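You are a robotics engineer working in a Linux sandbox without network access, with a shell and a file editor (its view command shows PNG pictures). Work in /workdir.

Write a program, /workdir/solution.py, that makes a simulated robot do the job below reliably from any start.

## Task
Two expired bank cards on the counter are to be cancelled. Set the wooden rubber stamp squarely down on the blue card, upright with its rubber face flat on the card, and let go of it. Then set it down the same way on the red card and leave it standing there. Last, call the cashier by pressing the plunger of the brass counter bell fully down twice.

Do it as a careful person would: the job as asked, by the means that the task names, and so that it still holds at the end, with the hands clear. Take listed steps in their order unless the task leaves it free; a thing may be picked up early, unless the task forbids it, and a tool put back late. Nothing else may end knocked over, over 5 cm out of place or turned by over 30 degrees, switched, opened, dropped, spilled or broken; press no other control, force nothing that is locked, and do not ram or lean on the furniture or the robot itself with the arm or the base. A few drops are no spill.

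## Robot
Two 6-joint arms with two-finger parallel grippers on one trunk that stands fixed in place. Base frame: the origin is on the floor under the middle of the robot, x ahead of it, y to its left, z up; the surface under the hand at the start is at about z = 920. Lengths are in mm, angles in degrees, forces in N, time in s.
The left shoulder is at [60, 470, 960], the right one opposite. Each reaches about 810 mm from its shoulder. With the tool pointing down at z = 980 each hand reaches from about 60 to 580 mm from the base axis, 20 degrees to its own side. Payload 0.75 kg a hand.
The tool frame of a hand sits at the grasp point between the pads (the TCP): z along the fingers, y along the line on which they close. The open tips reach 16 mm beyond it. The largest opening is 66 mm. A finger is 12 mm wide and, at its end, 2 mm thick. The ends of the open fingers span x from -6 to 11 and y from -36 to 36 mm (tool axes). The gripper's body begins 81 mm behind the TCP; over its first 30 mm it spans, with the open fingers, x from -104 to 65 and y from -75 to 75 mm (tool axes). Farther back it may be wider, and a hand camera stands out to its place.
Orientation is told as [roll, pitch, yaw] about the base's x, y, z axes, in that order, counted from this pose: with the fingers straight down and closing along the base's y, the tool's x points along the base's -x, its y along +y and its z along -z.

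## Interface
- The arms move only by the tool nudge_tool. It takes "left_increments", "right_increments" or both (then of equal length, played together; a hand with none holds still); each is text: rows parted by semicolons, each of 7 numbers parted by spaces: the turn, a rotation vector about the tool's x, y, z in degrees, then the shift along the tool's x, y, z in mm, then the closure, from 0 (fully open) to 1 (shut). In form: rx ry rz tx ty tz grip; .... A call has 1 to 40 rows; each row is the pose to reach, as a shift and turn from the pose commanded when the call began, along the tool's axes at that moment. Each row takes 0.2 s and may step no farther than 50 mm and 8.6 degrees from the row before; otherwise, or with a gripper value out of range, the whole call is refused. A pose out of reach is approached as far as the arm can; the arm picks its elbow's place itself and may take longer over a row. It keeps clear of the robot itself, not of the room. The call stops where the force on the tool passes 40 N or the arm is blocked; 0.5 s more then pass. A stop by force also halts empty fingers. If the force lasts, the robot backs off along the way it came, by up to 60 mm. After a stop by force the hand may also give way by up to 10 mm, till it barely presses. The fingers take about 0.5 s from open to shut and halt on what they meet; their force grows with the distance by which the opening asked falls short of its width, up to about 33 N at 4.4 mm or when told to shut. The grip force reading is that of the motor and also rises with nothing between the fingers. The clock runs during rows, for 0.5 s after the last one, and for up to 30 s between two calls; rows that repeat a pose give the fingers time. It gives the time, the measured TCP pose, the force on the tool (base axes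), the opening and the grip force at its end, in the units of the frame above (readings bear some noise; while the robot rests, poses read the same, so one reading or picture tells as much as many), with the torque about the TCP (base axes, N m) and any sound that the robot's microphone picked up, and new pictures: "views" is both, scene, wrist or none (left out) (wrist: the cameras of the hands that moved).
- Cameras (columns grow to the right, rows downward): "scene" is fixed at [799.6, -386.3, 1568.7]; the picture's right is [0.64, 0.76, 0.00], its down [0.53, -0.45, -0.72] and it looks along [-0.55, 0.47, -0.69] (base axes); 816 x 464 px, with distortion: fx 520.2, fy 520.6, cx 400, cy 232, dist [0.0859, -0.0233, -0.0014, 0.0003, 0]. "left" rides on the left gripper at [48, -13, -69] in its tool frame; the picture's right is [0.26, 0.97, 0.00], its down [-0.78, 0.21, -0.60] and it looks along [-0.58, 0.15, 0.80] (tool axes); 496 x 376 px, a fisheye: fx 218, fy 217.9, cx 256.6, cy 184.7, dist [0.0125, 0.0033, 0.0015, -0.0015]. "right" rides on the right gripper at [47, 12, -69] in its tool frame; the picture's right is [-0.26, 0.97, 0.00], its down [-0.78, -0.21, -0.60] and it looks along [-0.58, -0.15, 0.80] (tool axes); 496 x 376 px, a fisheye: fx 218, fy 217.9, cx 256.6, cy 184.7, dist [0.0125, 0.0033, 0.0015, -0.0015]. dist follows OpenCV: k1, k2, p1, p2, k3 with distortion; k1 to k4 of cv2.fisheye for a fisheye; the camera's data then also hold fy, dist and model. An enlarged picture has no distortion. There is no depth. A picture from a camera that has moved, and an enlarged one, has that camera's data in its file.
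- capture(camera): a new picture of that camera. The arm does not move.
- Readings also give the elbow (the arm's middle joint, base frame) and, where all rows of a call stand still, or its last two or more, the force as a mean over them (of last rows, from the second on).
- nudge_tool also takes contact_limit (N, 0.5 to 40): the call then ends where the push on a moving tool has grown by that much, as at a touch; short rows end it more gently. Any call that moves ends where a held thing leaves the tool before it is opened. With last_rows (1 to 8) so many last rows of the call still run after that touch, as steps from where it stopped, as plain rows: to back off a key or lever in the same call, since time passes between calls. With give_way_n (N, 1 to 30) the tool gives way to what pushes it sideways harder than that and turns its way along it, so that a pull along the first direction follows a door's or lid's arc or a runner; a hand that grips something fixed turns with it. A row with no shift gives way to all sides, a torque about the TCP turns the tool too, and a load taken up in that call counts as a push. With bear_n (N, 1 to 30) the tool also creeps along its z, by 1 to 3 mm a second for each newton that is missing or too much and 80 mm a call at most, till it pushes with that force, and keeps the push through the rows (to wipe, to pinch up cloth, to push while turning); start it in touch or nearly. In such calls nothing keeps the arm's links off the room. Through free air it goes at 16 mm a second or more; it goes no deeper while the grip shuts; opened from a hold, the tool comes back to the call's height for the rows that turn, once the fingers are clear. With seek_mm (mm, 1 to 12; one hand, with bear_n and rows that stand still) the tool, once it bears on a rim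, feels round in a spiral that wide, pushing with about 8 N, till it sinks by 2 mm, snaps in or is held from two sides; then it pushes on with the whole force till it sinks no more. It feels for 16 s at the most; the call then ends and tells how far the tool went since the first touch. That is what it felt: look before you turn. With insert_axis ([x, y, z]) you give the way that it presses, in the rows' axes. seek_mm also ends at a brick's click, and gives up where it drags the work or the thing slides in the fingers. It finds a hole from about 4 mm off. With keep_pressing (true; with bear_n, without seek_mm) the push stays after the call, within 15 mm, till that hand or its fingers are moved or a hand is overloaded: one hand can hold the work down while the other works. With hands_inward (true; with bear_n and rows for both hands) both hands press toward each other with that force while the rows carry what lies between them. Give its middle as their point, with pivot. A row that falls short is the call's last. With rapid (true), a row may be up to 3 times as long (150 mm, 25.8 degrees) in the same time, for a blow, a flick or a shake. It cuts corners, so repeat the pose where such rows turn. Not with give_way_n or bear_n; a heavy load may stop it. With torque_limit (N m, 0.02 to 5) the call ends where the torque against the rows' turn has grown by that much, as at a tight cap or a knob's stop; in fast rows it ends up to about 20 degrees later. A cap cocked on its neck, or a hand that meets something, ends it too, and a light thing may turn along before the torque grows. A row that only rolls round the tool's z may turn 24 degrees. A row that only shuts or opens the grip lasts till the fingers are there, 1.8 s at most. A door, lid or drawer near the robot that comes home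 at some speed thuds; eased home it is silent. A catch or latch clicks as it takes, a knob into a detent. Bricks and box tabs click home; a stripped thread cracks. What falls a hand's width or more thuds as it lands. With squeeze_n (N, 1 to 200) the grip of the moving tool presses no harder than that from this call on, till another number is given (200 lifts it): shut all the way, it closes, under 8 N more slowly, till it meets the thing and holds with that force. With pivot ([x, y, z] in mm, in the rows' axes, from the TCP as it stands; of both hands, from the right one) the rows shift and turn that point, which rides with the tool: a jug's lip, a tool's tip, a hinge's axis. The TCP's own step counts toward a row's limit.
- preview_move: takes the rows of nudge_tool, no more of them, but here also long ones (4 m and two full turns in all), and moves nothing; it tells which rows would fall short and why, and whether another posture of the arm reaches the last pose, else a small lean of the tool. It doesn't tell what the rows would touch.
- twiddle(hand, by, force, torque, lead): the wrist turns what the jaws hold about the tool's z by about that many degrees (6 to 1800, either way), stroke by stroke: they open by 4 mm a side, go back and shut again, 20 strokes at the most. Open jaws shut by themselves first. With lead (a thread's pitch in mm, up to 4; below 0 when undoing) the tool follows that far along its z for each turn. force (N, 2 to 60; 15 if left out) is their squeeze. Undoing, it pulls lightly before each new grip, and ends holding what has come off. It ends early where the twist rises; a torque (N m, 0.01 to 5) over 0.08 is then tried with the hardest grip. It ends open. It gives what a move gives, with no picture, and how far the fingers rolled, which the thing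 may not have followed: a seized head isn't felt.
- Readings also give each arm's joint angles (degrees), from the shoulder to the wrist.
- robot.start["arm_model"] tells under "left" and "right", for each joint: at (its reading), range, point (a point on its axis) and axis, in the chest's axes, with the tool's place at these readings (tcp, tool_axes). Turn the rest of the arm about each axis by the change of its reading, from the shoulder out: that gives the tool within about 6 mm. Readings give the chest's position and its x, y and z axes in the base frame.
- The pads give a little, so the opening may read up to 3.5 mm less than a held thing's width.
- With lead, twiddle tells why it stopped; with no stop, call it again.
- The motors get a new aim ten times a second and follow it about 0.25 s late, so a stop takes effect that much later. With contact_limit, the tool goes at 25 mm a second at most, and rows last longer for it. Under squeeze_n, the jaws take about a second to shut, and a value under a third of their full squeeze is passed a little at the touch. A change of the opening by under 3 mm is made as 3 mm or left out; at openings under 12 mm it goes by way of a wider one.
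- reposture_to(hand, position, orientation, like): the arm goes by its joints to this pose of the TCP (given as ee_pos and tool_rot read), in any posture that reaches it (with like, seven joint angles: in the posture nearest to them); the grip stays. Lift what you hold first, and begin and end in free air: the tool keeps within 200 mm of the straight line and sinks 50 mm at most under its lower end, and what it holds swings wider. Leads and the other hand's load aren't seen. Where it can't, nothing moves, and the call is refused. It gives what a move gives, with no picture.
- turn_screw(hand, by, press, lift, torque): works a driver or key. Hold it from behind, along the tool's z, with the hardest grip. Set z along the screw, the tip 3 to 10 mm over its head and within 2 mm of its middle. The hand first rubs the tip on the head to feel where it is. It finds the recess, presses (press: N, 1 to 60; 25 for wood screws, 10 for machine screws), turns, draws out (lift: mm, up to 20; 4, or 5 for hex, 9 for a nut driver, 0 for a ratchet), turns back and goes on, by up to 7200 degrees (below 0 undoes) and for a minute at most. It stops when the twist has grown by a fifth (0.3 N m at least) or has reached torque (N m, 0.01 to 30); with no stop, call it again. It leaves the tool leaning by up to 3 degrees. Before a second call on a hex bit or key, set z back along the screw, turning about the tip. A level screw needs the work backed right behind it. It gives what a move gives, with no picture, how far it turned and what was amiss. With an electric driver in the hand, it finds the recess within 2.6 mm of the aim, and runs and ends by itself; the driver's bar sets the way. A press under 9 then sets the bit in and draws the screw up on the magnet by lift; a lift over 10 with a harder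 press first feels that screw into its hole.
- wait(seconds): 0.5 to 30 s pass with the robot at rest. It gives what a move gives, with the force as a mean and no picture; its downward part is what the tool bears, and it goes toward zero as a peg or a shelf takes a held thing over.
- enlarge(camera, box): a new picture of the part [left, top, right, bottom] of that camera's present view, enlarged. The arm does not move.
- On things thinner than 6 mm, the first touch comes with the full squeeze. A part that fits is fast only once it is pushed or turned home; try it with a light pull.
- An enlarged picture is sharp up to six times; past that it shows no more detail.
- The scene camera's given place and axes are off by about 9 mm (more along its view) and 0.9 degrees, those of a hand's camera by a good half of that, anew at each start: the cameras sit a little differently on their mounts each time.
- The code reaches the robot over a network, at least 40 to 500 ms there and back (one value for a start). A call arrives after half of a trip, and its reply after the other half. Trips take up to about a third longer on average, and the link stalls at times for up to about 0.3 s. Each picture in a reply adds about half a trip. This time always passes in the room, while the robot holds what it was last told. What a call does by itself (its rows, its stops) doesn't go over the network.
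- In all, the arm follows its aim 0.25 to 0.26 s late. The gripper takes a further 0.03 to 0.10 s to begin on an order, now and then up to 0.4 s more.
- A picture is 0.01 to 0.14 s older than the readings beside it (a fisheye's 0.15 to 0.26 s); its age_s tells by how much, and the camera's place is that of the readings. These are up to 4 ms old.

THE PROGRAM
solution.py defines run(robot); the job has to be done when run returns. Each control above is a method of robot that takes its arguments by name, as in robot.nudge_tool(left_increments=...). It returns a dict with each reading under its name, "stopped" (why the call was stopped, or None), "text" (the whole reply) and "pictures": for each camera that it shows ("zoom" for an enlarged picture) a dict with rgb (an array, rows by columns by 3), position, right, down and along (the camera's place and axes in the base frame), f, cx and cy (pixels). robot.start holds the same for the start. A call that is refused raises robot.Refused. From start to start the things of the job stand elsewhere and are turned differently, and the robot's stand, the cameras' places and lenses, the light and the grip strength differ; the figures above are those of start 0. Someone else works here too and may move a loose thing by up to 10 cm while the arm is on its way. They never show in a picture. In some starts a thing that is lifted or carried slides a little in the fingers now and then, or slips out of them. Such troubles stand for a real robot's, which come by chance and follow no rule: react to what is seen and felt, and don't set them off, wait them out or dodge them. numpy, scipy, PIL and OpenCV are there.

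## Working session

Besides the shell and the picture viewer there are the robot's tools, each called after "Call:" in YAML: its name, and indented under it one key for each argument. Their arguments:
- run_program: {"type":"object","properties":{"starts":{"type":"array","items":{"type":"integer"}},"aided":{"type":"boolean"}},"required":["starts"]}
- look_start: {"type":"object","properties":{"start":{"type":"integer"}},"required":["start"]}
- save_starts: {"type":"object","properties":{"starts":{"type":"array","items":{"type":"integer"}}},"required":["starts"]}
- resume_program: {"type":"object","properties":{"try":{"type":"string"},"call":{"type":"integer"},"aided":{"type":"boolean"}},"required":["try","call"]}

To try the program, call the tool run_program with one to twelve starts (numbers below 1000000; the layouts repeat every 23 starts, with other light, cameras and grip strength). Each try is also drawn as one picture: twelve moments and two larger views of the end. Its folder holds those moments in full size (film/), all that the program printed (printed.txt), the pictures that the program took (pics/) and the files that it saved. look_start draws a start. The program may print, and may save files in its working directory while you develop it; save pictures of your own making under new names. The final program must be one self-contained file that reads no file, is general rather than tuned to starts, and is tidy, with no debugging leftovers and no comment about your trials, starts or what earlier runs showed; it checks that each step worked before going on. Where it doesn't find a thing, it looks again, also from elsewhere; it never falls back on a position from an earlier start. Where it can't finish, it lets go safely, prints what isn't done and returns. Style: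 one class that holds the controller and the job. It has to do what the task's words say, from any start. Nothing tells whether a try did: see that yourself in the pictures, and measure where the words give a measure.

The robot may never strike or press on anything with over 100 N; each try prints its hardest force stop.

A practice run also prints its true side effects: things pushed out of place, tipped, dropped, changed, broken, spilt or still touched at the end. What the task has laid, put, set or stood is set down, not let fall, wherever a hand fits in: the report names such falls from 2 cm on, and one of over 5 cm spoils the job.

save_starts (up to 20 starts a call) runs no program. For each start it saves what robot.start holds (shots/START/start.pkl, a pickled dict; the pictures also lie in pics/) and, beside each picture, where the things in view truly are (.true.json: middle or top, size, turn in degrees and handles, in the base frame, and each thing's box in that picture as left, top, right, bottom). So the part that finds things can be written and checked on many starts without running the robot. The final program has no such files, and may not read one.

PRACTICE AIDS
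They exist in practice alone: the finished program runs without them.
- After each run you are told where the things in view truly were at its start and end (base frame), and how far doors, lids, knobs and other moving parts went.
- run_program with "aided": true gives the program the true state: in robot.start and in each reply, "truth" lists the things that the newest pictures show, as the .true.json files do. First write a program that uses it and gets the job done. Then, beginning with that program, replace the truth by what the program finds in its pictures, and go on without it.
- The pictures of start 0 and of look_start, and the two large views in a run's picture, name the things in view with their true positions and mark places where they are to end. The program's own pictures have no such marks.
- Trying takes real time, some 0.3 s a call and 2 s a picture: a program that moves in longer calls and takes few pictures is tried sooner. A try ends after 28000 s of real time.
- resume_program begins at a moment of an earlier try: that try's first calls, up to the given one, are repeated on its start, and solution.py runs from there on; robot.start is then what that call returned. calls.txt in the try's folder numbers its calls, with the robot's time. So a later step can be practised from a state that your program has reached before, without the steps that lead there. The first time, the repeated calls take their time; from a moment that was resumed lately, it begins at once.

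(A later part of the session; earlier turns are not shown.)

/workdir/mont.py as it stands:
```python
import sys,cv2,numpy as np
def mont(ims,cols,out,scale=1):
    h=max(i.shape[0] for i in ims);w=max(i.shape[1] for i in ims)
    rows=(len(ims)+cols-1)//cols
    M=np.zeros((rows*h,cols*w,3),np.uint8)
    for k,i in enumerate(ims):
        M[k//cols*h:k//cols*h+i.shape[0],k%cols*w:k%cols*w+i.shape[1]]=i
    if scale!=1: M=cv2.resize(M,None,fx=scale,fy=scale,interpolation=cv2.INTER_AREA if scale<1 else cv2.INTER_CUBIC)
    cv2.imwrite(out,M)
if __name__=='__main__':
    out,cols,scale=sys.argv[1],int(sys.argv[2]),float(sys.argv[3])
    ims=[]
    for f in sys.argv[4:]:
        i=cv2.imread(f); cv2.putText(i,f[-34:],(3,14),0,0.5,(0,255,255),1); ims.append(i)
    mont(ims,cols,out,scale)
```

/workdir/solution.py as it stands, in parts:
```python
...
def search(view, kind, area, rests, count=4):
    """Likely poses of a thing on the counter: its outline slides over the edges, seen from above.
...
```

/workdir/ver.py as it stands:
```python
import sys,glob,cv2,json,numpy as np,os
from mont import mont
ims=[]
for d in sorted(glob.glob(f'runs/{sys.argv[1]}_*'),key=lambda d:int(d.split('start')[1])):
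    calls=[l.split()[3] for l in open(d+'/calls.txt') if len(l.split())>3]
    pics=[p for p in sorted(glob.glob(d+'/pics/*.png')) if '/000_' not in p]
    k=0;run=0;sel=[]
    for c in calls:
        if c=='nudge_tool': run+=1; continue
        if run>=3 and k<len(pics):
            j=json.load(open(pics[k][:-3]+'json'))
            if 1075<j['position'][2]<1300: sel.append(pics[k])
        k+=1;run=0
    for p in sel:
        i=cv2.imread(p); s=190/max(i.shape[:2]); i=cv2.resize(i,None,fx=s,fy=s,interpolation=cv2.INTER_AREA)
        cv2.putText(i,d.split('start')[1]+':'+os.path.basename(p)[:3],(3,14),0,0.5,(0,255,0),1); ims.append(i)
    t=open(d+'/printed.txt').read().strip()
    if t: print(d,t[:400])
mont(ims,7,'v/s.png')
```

View /workdir/v/s.png

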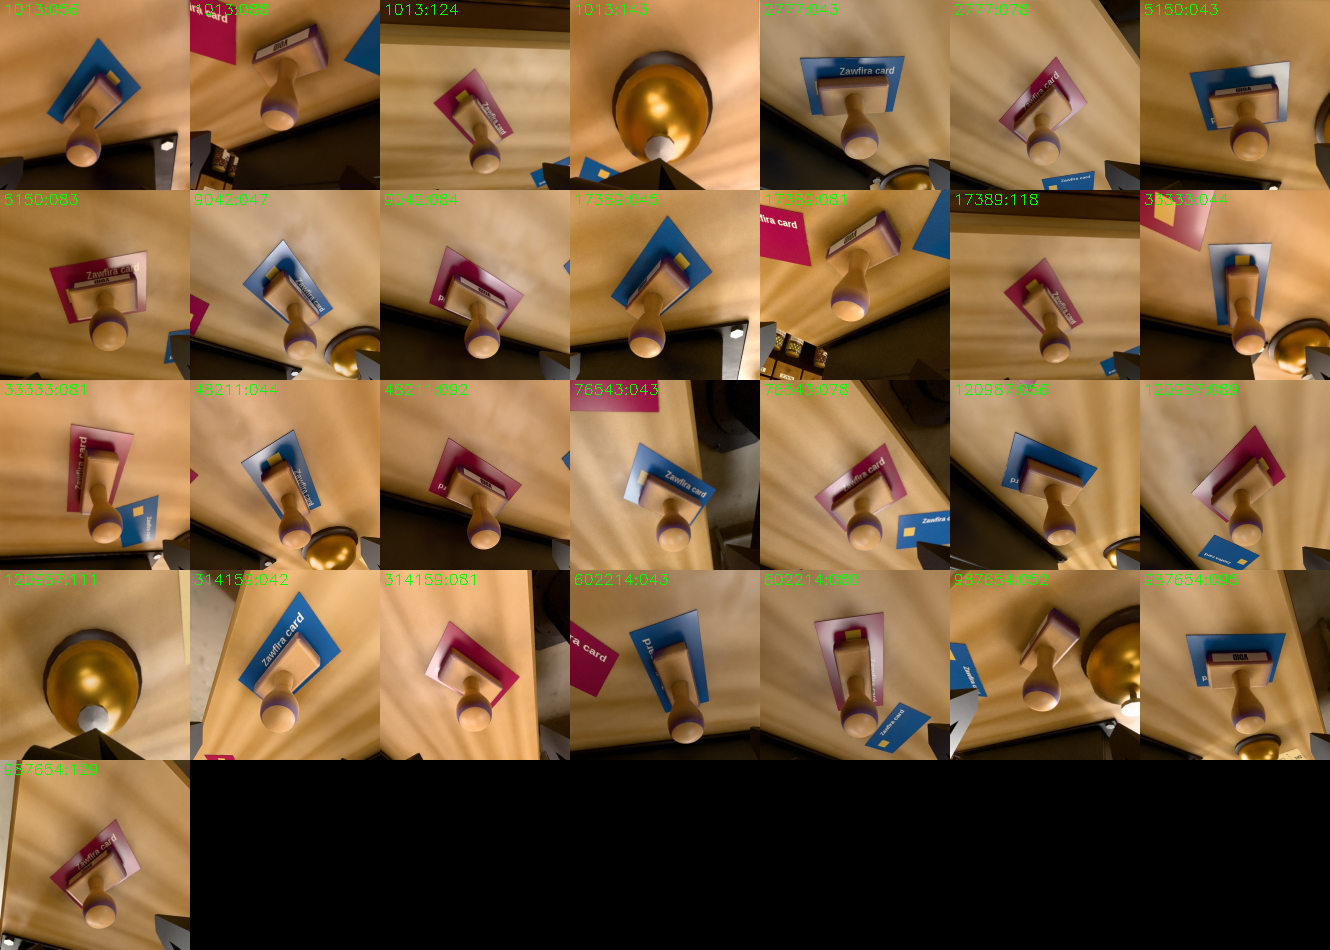

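Call:
run_program:
  starts: [400001,400102,400203,400304,400405,400506,400607,400708,400809,400910,401011,401112]

```text
start 400001: the program ran to its end; ended at 155 s after 103 calls; force stops 0; side effects: none; picture: runs/015_start400001/film.png
truly, at the start (base frame, mm): rubber stamp middle [370.0, 150.0, 959.0], turned 90.0 degrees; bank card middle [470.0, 16.0, 920.0], turned -48.0 degrees; bank card middle [385.0, -163.0, 920.0], turned -178.0 degrees; bell plunger middle [470.0, 220.0, 978.0], slid to -0.0 (shut 0.0, open 7.0); counter bell middle [470.0, 220.0, 944.0], turned 90.0 degrees; fifty banknote middle [450.0, 370.0, 921.0], its own corners [[483.0, 305.0, 920.0], [483.0, 435.0, 920.0], [417.0, 435.0, 920.0], [417.0, 305.0, 921.0]], 100% lying open
truly, at the end (base frame, mm): rubber stamp middle [387.0, -164.0, 960.0], turned -179.0 degrees; bank card middle [470.0, 16.0, 920.0], turned -48.0 degrees; bank card middle [385.0, -163.0, 920.0], turned -178.0 degrees; bell plunger middle [472.0, 219.0, 978.0], slid to -0.0 (shut 0.0, open 7.0); fifty banknote middle [450.0, 370.0, 921.0], its own corners [[483.0, 305.0, 920.0], [483.0, 435.0, 920.0], [417.0, 435.0, 920.0], [417.0, 305.0, 921.0]], 100% lying open; counter bell middle [472.0, 219.0, 944.0], turned 90.0 degrees
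truly, parts that move: bell plunger slides from 0 (shut) to 7 (open) mm: -0 at the start, -0 to 7 on the way, -0 at the end; cash drawer slides from 0 (shut) to 170 (open) mm: 1 at the start, 1 to 1 on the way, 1 at the end; till void key slides from 0 (shut) to 4 (open) mm: -0 at the start, -0 to -0 on the way, -0 at the end; till clear key slides from 0 (shut) to 4 (open) mm: -0 at the start, -0 to -0 on the way, -0 at the end; till cash key slides from 0 (shut) to 4 (open) mm: -0 at the start, -0 to -0 on the way, -0 at the end; till 9 key slides from 0 (shut) to 4 (open) mm: -0 at the start, -0 to -0 on the way, -0 at the end; till no sale key slides from 0 (shut) to 4 (open) mm: -0 at the start, -0 to -0 on the way, -0 at the end; till 8 key slides from 0 (shut) to 4 (open) mm: -0 at the start, -0 to -0 on the way, -0 at the end

start 400102: the program ran to its end; ended at 115 s after 89 calls; force stops 0; side effects: none; picture: runs/015_start400102/film.png
truly, at the start (base frame, mm): rubber stamp middle [346.0, 25.0, 959.0], turned 126.0 degrees; bank card middle [468.0, -124.0, 920.0], turned 136.0 degrees; bank card middle [392.0, -235.0, 920.0], turned 169.0 degrees; bell plunger middle [521.0, 71.0, 978.0], slid to -0.0 (shut 0.0, open 7.0); fifty banknote middle [400.0, 220.0, 921.0], its own corners [[433.0, 155.0, 920.0], [433.0, 285.0, 920.0], [367.0, 285.0, 920.0], [367.0, 155.0, 921.0]], 100% lying open; counter bell middle [521.0, 71.0, 944.0], turned 90.0 degrees; delivery note middle [630.0, 270.0, 920.0], its own corners [[707.0, 223.0, 920.0], [700.0, 328.0, 920.0], [553.0, 317.0, 920.0], [560.0, 212.0, 920.0]], 100% lying open
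truly, at the end (base frame, mm): rubber stamp middle [393.0, -235.0, 960.0], turned 168.0 degrees; bank card middle [468.0, -124.0, 920.0], turned 136.0 degrees; bank card middle [392.0, -235.0, 920.0], turned 169.0 degrees; bell plunger middle [521.0, 71.0, 978.0], slid to -0.0 (shut 0.0, open 7.0); fifty banknote middle [400.0, 220.0, 921.0], its own corners [[433.0, 155.0, 920.0], [433.0, 285.0, 920.0], [367.0, 285.0, 920.0], [367.0, 155.0, 921.0]], 100% lying open; counter bell middle [521.0, 71.0, 944.0], turned 90.0 degrees
truly, parts that move: bell plunger slides from 0 (shut) to 7 (open) mm: -0 at the start, -0 to 7 on the way, -0 at the end; cash drawer slides from 0 (shut) to 170 (open) mm: 1 at the start, 1 to 1 on the way, 1 at the end; till cash key slides from 0 (shut) to 4 (open) mm: -0 at the start, -0 to -0 on the way, -0 at the end

start 400203: the program ran to its end; ended at 127 s after 102 calls; force stops 0; side effects: none; picture: runs/015_start400203/film.png
truly, at the start (base frame, mm): rubber stamp middle [332.0, 40.0, 959.0], turned -109.0 degrees; bank card middle [429.0, -13.0, 920.0], turned 73.0 degrees; bank card middle [500.0, -130.0, 920.0], turned -98.0 degrees; bell plunger middle [453.0, 120.0, 978.0], slid to -0.0 (shut 0.0, open 7.0); counter bell middle [453.0, 120.0, 944.0], turned 90.0 degrees; fifty banknote middle [400.0, 270.0, 921.0], its own corners [[433.0, 205.0, 920.0], [433.0, 335.0, 920.0], [367.0, 335.0, 920.0], [367.0, 205.0, 921.0]], 100% lying open
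truly, at the end (base frame, mm): rubber stamp middle [503.0, -129.0, 960.0], turned -99.0 degrees; bank card middle [429.0, -13.0, 920.0], turned 73.0 degrees; bank card middle [500.0, -130.0, 920.0], turned -98.0 degrees; bell plunger middle [455.0, 118.0, 978.0], slid to -0.0 (shut 0.0, open 7.0); fifty banknote middle [400.0, 270.0, 921.0], its own corners [[433.0, 205.0, 920.0], [433.0, 335.0, 920.0], [367.0, 335.0, 920.0], [367.0, 205.0, 921.0]], 100% lying open; counter bell middle [455.0, 118.0, 944.0], turned 90.0 degrees
truly, parts that move: bell plunger slides from 0 (shut) to 7 (open) mm: -0 at the start, -0 to 7 on the way, -0 at the end; till cash key slides from 0 (shut) to 4 (open) mm: -0 at the start, -0 to -0 on the way, -0 at the end

start 400304: the program ran to its end; ended at 157 s after 94 calls; force stops 0; side effects: none; picture: runs/015_start400304/film.png
truly, at the start (base frame, mm): rubber stamp middle [352.0, 59.0, 959.0], turned -120.0 degrees; bank card middle [475.0, -74.0, 920.0], turned 133.0 degrees; bank card middle [415.0, -283.0, 920.0], turned -50.0 degrees; bell plunger middle [443.0, 70.0, 978.0], slid to -0.0 (shut 0.0, open 7.0); counter bell middle [443.0, 70.0, 944.0], turned 90.0 degrees; fifty banknote middle [400.0, 220.0, 921.0], its own corners [[433.0, 155.0, 920.0], [433.0, 285.0, 920.0], [367.0, 285.0, 920.0], [367.0, 155.0, 921.0]], 100% lying open
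truly, at the end (base frame, mm): rubber stamp middle [416.0, -283.0, 960.0], turned 130.0 degrees; bank card middle [475.0, -74.0, 920.0], turned 133.0 degrees; bank card middle [415.0, -283.0, 920.0], turned -50.0 degrees; bell plunger middle [445.0, 68.0, 978.0], slid to -0.0 (shut 0.0, open 7.0); fifty banknote middle [400.0, 220.0, 921.0], its own corners [[433.0, 155.0, 920.0], [433.0, 285.0, 920.0], [367.0, 285.0, 920.0], [367.0, 155.0, 921.0]], 100% lying open; counter bell middle [445.0, 68.0, 944.0], turned 90.0 degrees
truly, parts that move: bell plunger slides from 0 (shut) to 7 (open) mm: -0 at the start, -0 to 7 on the way, -0 at the end; cash drawer slides from 0 (shut) to 170 (open) mm: 1 at the start, 1 to 1 on the way, 1 at the end; till void key slides from 0 (shut) to 4 (open) mm: -0 at the start, -0 to -0 on the way, -0 at the end; till cash key slides from 0 (shut) to 4 (open) mm: -0 at the start, -0 to -0 on the way, -0 at the end

start 400405: the program ran to its end; ended at 157 s after 145 calls; force stops 0; side effects: none; picture: runs/015_start400405/film.png
truly, at the start (base frame, mm): rubber stamp middle [323.0, -28.0, 959.0], turned -81.0 degrees; bank card middle [436.0, -106.0, 920.0], turned -69.0 degrees; bank card middle [398.0, -245.0, 920.0], turned 112.0 degrees; bell plunger middle [422.0, 20.0, 978.0], slid to -0.0 (shut 0.0, open 7.0); counter bell middle [422.0, 20.0, 944.0], turned 90.0 degrees; fifty banknote middle [400.0, 170.0, 921.0], its own corners [[433.0, 105.0, 920.0], [433.0, 235.0, 920.0], [367.0, 235.0, 920.0], [367.0, 105.0, 921.0]], 100% lying open
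truly, at the end (base frame, mm): rubber stamp middle [399.0, -244.0, 960.0], turned -68.0 degrees; bank card middle [436.0, -106.0, 920.0], turned -69.0 degrees; bank card middle [398.0, -245.0, 920.0], turned 112.0 degrees; bell plunger middle [426.0, 16.0, 978.0], slid to -0.0 (shut 0.0, open 7.0); fifty banknote middle [400.0, 170.0, 921.0], its own corners [[433.0, 105.0, 920.0], [433.0, 235.0, 920.0], [367.0, 235.0, 920.0], [367.0, 105.0, 921.0]], 100% lying open; counter bell middle [426.0, 16.0, 944.0], turned 90.0 degrees
truly, parts that move: bell plunger slides from 0 (shut) to 7 (open) mm: -0 at the start, -0 to 7 on the way, -0 at the end; till void key slides from 0 (shut) to 4 (open) mm: -0 at the start, -0 to -0 on the way, -0 at the end; cash drawer slides from 0 (shut) to 170 (open) mm: 1 at the start, 1 to 1 on the way, 1 at the end; till clear key slides from 0 (shut) to 4 (open) mm: -0 at the start, -0 to -0 on the way, -0 at the end; till 9 key slides from 0 (shut) to 4 (open) mm: -0 at the start, -0 to -0 on the way, -0 at the end; till cash key slides from 0 (shut) to 4 (open) mm: -0 at the start, -0 to -0 on the way, -0 at the end; till 8 key slides from 0 (shut) to 4 (open) mm: -0 at the start, -0 to -0 on the way, -0 at the end; till no sale key slides from 0 (shut) to 4 (open) mm: -0 at the start, -0 to -0 on the way, -0 at the end

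start 400506: the program ran to its end; ended at 124 s after 90 calls; force stops 0; side effects: none; picture: runs/015_start400506/film.png
truly, at the start (base frame, mm): rubber stamp middle [315.0, 100.0, 959.0], turned 90.0 degrees; bank card middle [474.0, -80.0, 920.0], turned -53.0 degrees; bank card middle [427.0, -187.0, 920.0], turned 25.0 degrees; bell plunger middle [415.0, 170.0, 978.0], slid to -0.0 (shut 0.0, open 7.0); counter bell middle [415.0, 170.0, 944.0], turned 90.0 degrees; fifty banknote middle [400.0, 320.0, 921.0], its own corners [[433.0, 255.0, 920.0], [433.0, 385.0, 920.0], [367.0, 385.0, 920.0], [367.0, 255.0, 921.0]], 100% lying open
truly, at the end (base frame, mm): rubber stamp middle [426.0, -186.0, 960.0], turned -156.0 degrees; bank card middle [474.0, -80.0, 920.0], turned -53.0 degrees; bank card middle [427.0, -187.0, 920.0], turned 24.0 degrees; bell plunger middle [416.0, 169.0, 978.0], slid to -0.0 (shut 0.0, open 7.0); fifty banknote middle [400.0, 320.0, 921.0], its own corners [[433.0, 255.0, 920.0], [433.0, 385.0, 920.0], [367.0, 385.0, 920.0], [367.0, 255.0, 921.0]], 100% lying open; counter bell middle [416.0, 169.0, 944.0], turned 90.0 degrees
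truly, parts that move: bell plunger slides from 0 (shut) to 7 (open) mm: -0 at the start, -0 to 7 on the way, -0 at the end; cash drawer slides from 0 (shut) to 170 (open) mm: 1 at the start, 1 to 1 on the way, 1 at the end; till void key slides from 0 (shut) to 4 (open) mm: -0 at the start, -0 to -0 on the way, -0 at the end; till cash key slides from 0 (shut) to 4 (open) mm: -0 at the start, -0 to -0 on the way, -0 at the end

start 400607: the program ran to its end; ended at 122 s after 96 calls; force stops 0; side effects: none; picture: runs/015_start400607/film.png
truly, at the start (base frame, mm): rubber stamp middle [413.0, -13.0, 959.0], turned -162.0 degrees; bank card middle [433.0, -151.0, 920.0], turned 38.0 degrees; bank card middle [538.0, -165.0, 920.0], turned 120.0 degrees; bell plunger middle [488.0, 120.0, 978.0], slid to -0.0 (shut 0.0, open 7.0); counter bell middle [488.0, 120.0, 944.0], turned 90.0 degrees; fifty banknote middle [450.0, 270.0, 921.0], its own corners [[483.0, 205.0, 920.0], [483.0, 335.0, 920.0], [417.0, 335.0, 920.0], [417.0, 205.0, 921.0]], 100% lying open
truly, at the end (base frame, mm): rubber stamp middle [540.0, -163.0, 960.0], turned 120.0 degrees; bank card middle [433.0, -151.0, 920.0], turned 38.0 degrees; bank card middle [538.0, -165.0, 920.0], turned 120.0 degrees; bell plunger middle [492.0, 117.0, 978.0], slid to -0.0 (shut 0.0, open 7.0); fifty banknote middle [450.0, 270.0, 921.0], its own corners [[483.0, 205.0, 920.0], [483.0, 335.0, 920.0], [417.0, 335.0, 920.0], [417.0, 205.0, 921.0]], 100% lying open; counter bell middle [492.0, 117.0, 944.0], turned 90.0 degrees
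truly, parts that move: bell plunger slides from 0 (shut) to 7 (open) mm: -0 at the start, -0 to 7 on the way, -0 at the end; till cash key slides from 0 (shut) to 4 (open) mm: -0 at the start, -0 to -0 on the way, -0 at the end

start 400708: the program ran to its end; ended at 142 s after 94 calls; force stops 0; side effects: none; picture: runs/015_start400708/film.png
truly, at the start (base frame, mm): rubber stamp middle [379.0, 105.0, 959.0], turned 137.0 degrees; bank card middle [357.0, -11.0, 920.0], turned 80.0 degrees; bank card middle [366.0, -228.0, 920.0], turned -53.0 degrees; bell plunger middle [512.0, 120.0, 978.0], slid to -0.0 (shut 0.0, open 7.0); fifty banknote middle [400.0, 270.0, 921.0], its own corners [[433.0, 205.0, 920.0], [433.0, 335.0, 920.0], [367.0, 335.0, 920.0], [367.0, 205.0, 921.0]], 100% lying open; counter bell middle [512.0, 120.0, 944.0], turned 90.0 degrees
truly, at the end (base frame, mm): rubber stamp middle [369.0, -230.0, 960.0], turned 126.0 degrees; bank card middle [357.0, -11.0, 920.0], turned 80.0 degrees; bank card middle [366.0, -228.0, 920.0], turned -53.0 degrees; bell plunger middle [515.0, 118.0, 978.0], slid to -0.0 (shut 0.0, open 7.0); fifty banknote middle [400.0, 270.0, 921.0], its own corners [[433.0, 205.0, 920.0], [433.0, 335.0, 920.0], [367.0, 335.0, 920.0], [367.0, 205.0, 921.0]], 100% lying open; counter bell middle [515.0, 118.0, 944.0], turned 90.0 degrees
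truly, parts that move: bell plunger slides from 0 (shut) to 7 (open) mm: -0 at the start, -0 to 7 on the way, -0 at the end; till 9 key slides from 0 (shut) to 4 (open) mm: -0 at the start, -0 to -0 on the way, -0 at the end; till clear key slides from 0 (shut) to 4 (open) mm: -0 at the start, -0 to -0 on the way, -0 at the end; till 8 key slides from 0 (shut) to 4 (open) mm: -0 at the start, -0 to -0 on the way, -0 at the end; till void key slides from 0 (shut) to 4 (open) mm: -0 at the start, -0 to -0 on the way, -0 at the end; till 7 key slides from 0 (shut) to 4 (open) mm: -0 at the start, -0 to -0 on the way, -0 at the end; till cash key slides from 0 (shut) to 4 (open) mm: -0 at the start, -0 to -0 on the way, -0 at the end; till no sale key slides from 0 (shut) to 4 (open) mm: -0 at the start, -0 to -0 on the way, -0 at the end

start 400809: the program ran to its end; ended at 134 s after 99 calls; force stops 0; side effects: none; picture: runs/015_start400809/film.png
truly, at the start (base frame, mm): rubber stamp middle [440.0, 59.0, 959.0], turned -88.0 degrees; bank card middle [462.0, -116.0, 920.0], turned -35.0 degrees; bank card middle [499.0, -314.0, 920.0], turned 155.0 degrees; bell plunger middle [529.0, 70.0, 978.0], slid to -0.0 (shut 0.0, open 7.0); counter bell middle [529.0, 70.0, 944.0], turned 90.0 degrees; fifty banknote middle [500.0, 220.0, 921.0], its own corners [[533.0, 155.0, 920.0], [533.0, 285.0, 920.0], [467.0, 285.0, 920.0], [467.0, 155.0, 921.0]], 100% lying open
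truly, at the end (base frame, mm): rubber stamp middle [500.0, -314.0, 960.0], turned -25.0 degrees; bank card middle [462.0, -116.0, 920.0], turned -35.0 degrees; bank card middle [499.0, -314.0, 920.0], turned 155.0 degrees; bell plunger middle [533.0, 67.0, 978.0], slid to -0.0 (shut 0.0, open 7.0); fifty banknote middle [500.0, 220.0, 921.0], its own corners [[533.0, 155.0, 920.0], [533.0, 285.0, 920.0], [467.0, 285.0, 920.0], [467.0, 155.0, 921.0]], 100% lying open; counter bell middle [533.0, 67.0, 944.0], turned 90.0 degrees
truly, parts that move: bell plunger slides from 0 (shut) to 7 (open) mm: -0 at the start, -0 to 7 on the way, -0 at the end

start 400910: the program ran to its end; ended at 165 s after 90 calls; force stops 0; side effects: none; picture: runs/015_start400910/film.png
truly, at the start (base frame, mm): rubber stamp middle [376.0, 25.0, 959.0], turned -174.0 degrees; bank card middle [533.0, -138.0, 920.0], turned 66.0 degrees; bank card middle [444.0, -112.0, 920.0], turned 122.0 degrees; bell plunger middle [471.0, 120.0, 978.0], slid to -0.0 (shut 0.0, open 7.0); counter bell middle [471.0, 120.0, 944.0], turned 90.0 degrees; fifty banknote middle [450.0, 270.0, 921.0], its own corners [[483.0, 205.0, 920.0], [483.0, 335.0, 920.0], [417.0, 335.0, 920.0], [417.0, 205.0, 921.0]], 100% lying open
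truly, at the end (base frame, mm): rubber stamp middle [444.0, -110.0, 960.0], turned 121.0 degrees; bank card middle [533.0, -138.0, 920.0], turned 66.0 degrees; bank card middle [444.0, -112.0, 920.0], turned 122.0 degrees; bell plunger middle [473.0, 118.0, 978.0], slid to -0.0 (shut 0.0, open 7.0); fifty banknote middle [450.0, 270.0, 921.0], its own corners [[483.0, 205.0, 920.0], [483.0, 335.0, 920.0], [417.0, 335.0, 920.0], [417.0, 205.0, 921.0]], 100% lying open; counter bell middle [473.0, 118.0, 944.0], turned 90.0 degrees
truly, parts that move: bell plunger slides from 0 (shut) to 7 (open) mm: -0 at the start, -0 to 7 on the way, -0 at the end

start 401011: the program ran to its end; ended at 130 s after 92 calls; force stops 0; side effects: none; picture: runs/015_start401011/film.png
truly, at the start (base frame, mm): rubber stamp middle [369.0, -23.0, 959.0], turned -126.0 degrees; bank card middle [477.0, -47.0, 920.0], turned 21.0 degrees; bank card middle [410.0, -118.0, 920.0], turned 177.0 degrees; bell plunger middle [525.0, 74.0, 978.0], slid to -0.0 (shut 0.0, open 7.0); fifty banknote middle [400.0, 220.0, 921.0], its own corners [[433.0, 155.0, 920.0], [433.0, 285.0, 920.0], [367.0, 285.0, 920.0], [367.0, 155.0, 921.0]], 100% lying open; counter bell middle [525.0, 74.0, 944.0], turned 90.0 degrees
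truly, at the end (base frame, mm): rubber stamp middle [410.0, -118.0, 960.0], turned 177.0 degrees; bank card middle [477.0, -47.0, 920.0], turned 21.0 degrees; bank card middle [410.0, -118.0, 920.0], turned 177.0 degrees; bell plunger middle [527.0, 72.0, 978.0], slid to -0.0 (shut 0.0, open 7.0); fifty banknote middle [400.0, 220.0, 921.0], its own corners [[433.0, 155.0, 920.0], [433.0, 285.0, 920.0], [367.0, 285.0, 920.0], [367.0, 155.0, 921.0]], 100% lying open; counter bell middle [527.0, 72.0, 944.0], turned 90.0 degrees
truly, parts that move: bell plunger slides from 0 (shut) to 7 (open) mm: -0 at the start, -0 to 7 on the way, -0 at the end; till cash key slides from 0 (shut) to 4 (open) mm: -0 at the start, -0 to -0 on the way, -0 at the end

start 401112: the program ran to its end; ended at 125 s after 98 calls; force stops 0; side effects: none; picture: runs/015_start401112/film.png
truly, at the start (base frame, mm): rubber stamp middle [318.0, 5.0, 959.0], turned 110.0 degrees; bank card middle [349.0, -130.0, 920.0], turned 176.0 degrees; bank card middle [430.0, -266.0, 920.0], turned 105.0 degrees; bell plunger middle [420.0, 70.0, 978.0], slid to -0.0 (shut 0.0, open 7.0); fifty banknote middle [400.0, 220.0, 921.0], its own corners [[433.0, 155.0, 920.0], [433.0, 285.0, 920.0], [367.0, 285.0, 920.0], [367.0, 155.0, 921.0]], 100% lying open; counter bell middle [420.0, 70.0, 944.0], turned 90.0 degrees; delivery note middle [630.0, 270.0, 920.0], its own corners [[707.0, 223.0, 920.0], [700.0, 328.0, 920.0], [553.0, 317.0, 920.0], [560.0, 212.0, 920.0]], 100% lying open
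truly, at the end (base frame, mm): rubber stamp middle [433.0, -267.0, 960.0], turned 106.0 degrees; bank card middle [349.0, -130.0, 920.0], turned 176.0 degrees; bank card middle [430.0, -266.0, 920.0], turned 105.0 degrees; bell plunger middle [421.0, 68.0, 978.0], slid to -0.0 (shut 0.0, open 7.0); fifty banknote middle [400.0, 220.0, 921.0], its own corners [[433.0, 155.0, 920.0], [433.0, 285.0, 920.0], [367.0, 285.0, 920.0], [367.0, 155.0, 921.0]], 100% lying open; counter bell middle [421.0, 68.0, 944.0], turned 90.0 degrees
truly, parts that move: bell plunger slides from 0 (shut) to 7 (open) mm: -0 at the start, -0 to 7 on the way, -0 at the end; cash drawer slides from 0 (shut) to 170 (open) mm: 1 at the start, 1 to 1 on the way, 1 at the end; till cash key slides from 0 (shut) to 4 (open) mm: -0 at the start, -0 to -0 on the way, -0 at the end
```

```bash
cd /workdir && python3 ver.py 015; awk '{printf "%s", substr($4,1,1)}' runs/015_start400405/calls.txt; echo; awk '{printf "%s", substr($4,1,1)}' runs/012_start232/calls.txt
```

```text
ccnnnnnnceeeeeenceeeeeceeeneeeeeeeenenenneeceeeeeeenenenennnneneeeeeeeeenenenneeceeeeeeenenenennnnenneeeeeceeeeeeceeeennenennnnennnnnnneceeceeeee
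ccnnceeeeeeeenceeeeeceeeeennceeeeeceneeeeeenenenenneeenenenenennnnenneeeeeenenenenneeenenenenennnnenneeeeeennenennnnennnnnnnee
```

View /workdir/v/s.png

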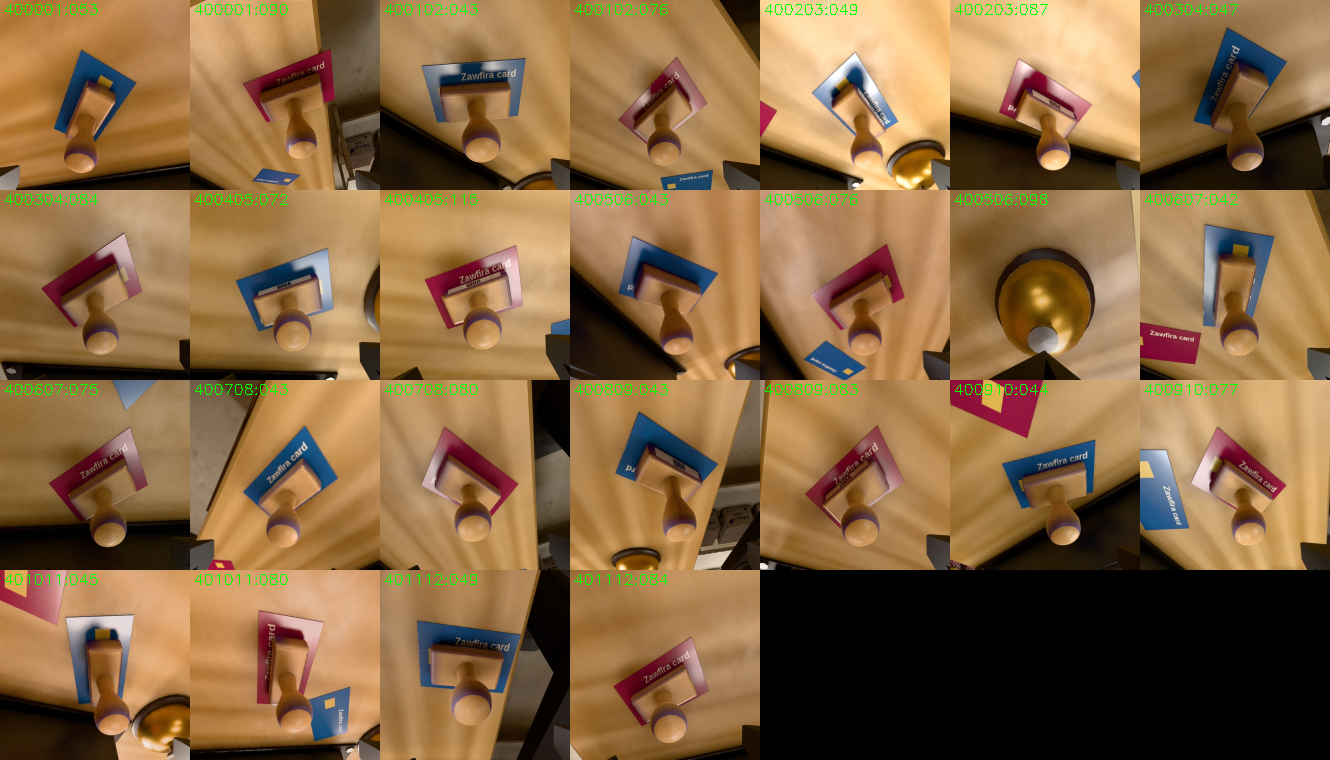

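```bash
cd /workdir && python3 - <<'EOF'
import glob,re
ok=0;n=0
for d in sorted(glob.glob('runs/01[2-5]_*')):
    s=''.join(l.split()[3][0] for l in open(d+'/calls.txt') if len(l.split())>3); n+=1
    if re.search(r'en{4,}e(ne)*n{5,}[ec]+$',s) and not open(d+'/printed.txt').read().strip(): ok+=1
    else: print(d,s[-30:])
print(ok,n)
EOF
cat src/{head,geom,vis,kin,job}.py | cmp - solution.py && echo same; grep -n -i -E "truth|pickle|open\(|imwrite|trial|debug" solution.py; grep -c "^class " solution.py; grep -n "print(" solution.py
```

```text
47 47
same
1
1113:            print(f"Setback: {trouble}")
1143:            print(f"Not done: ringing the bell twice (rung {self.presses} times)" if name == "bell"
```

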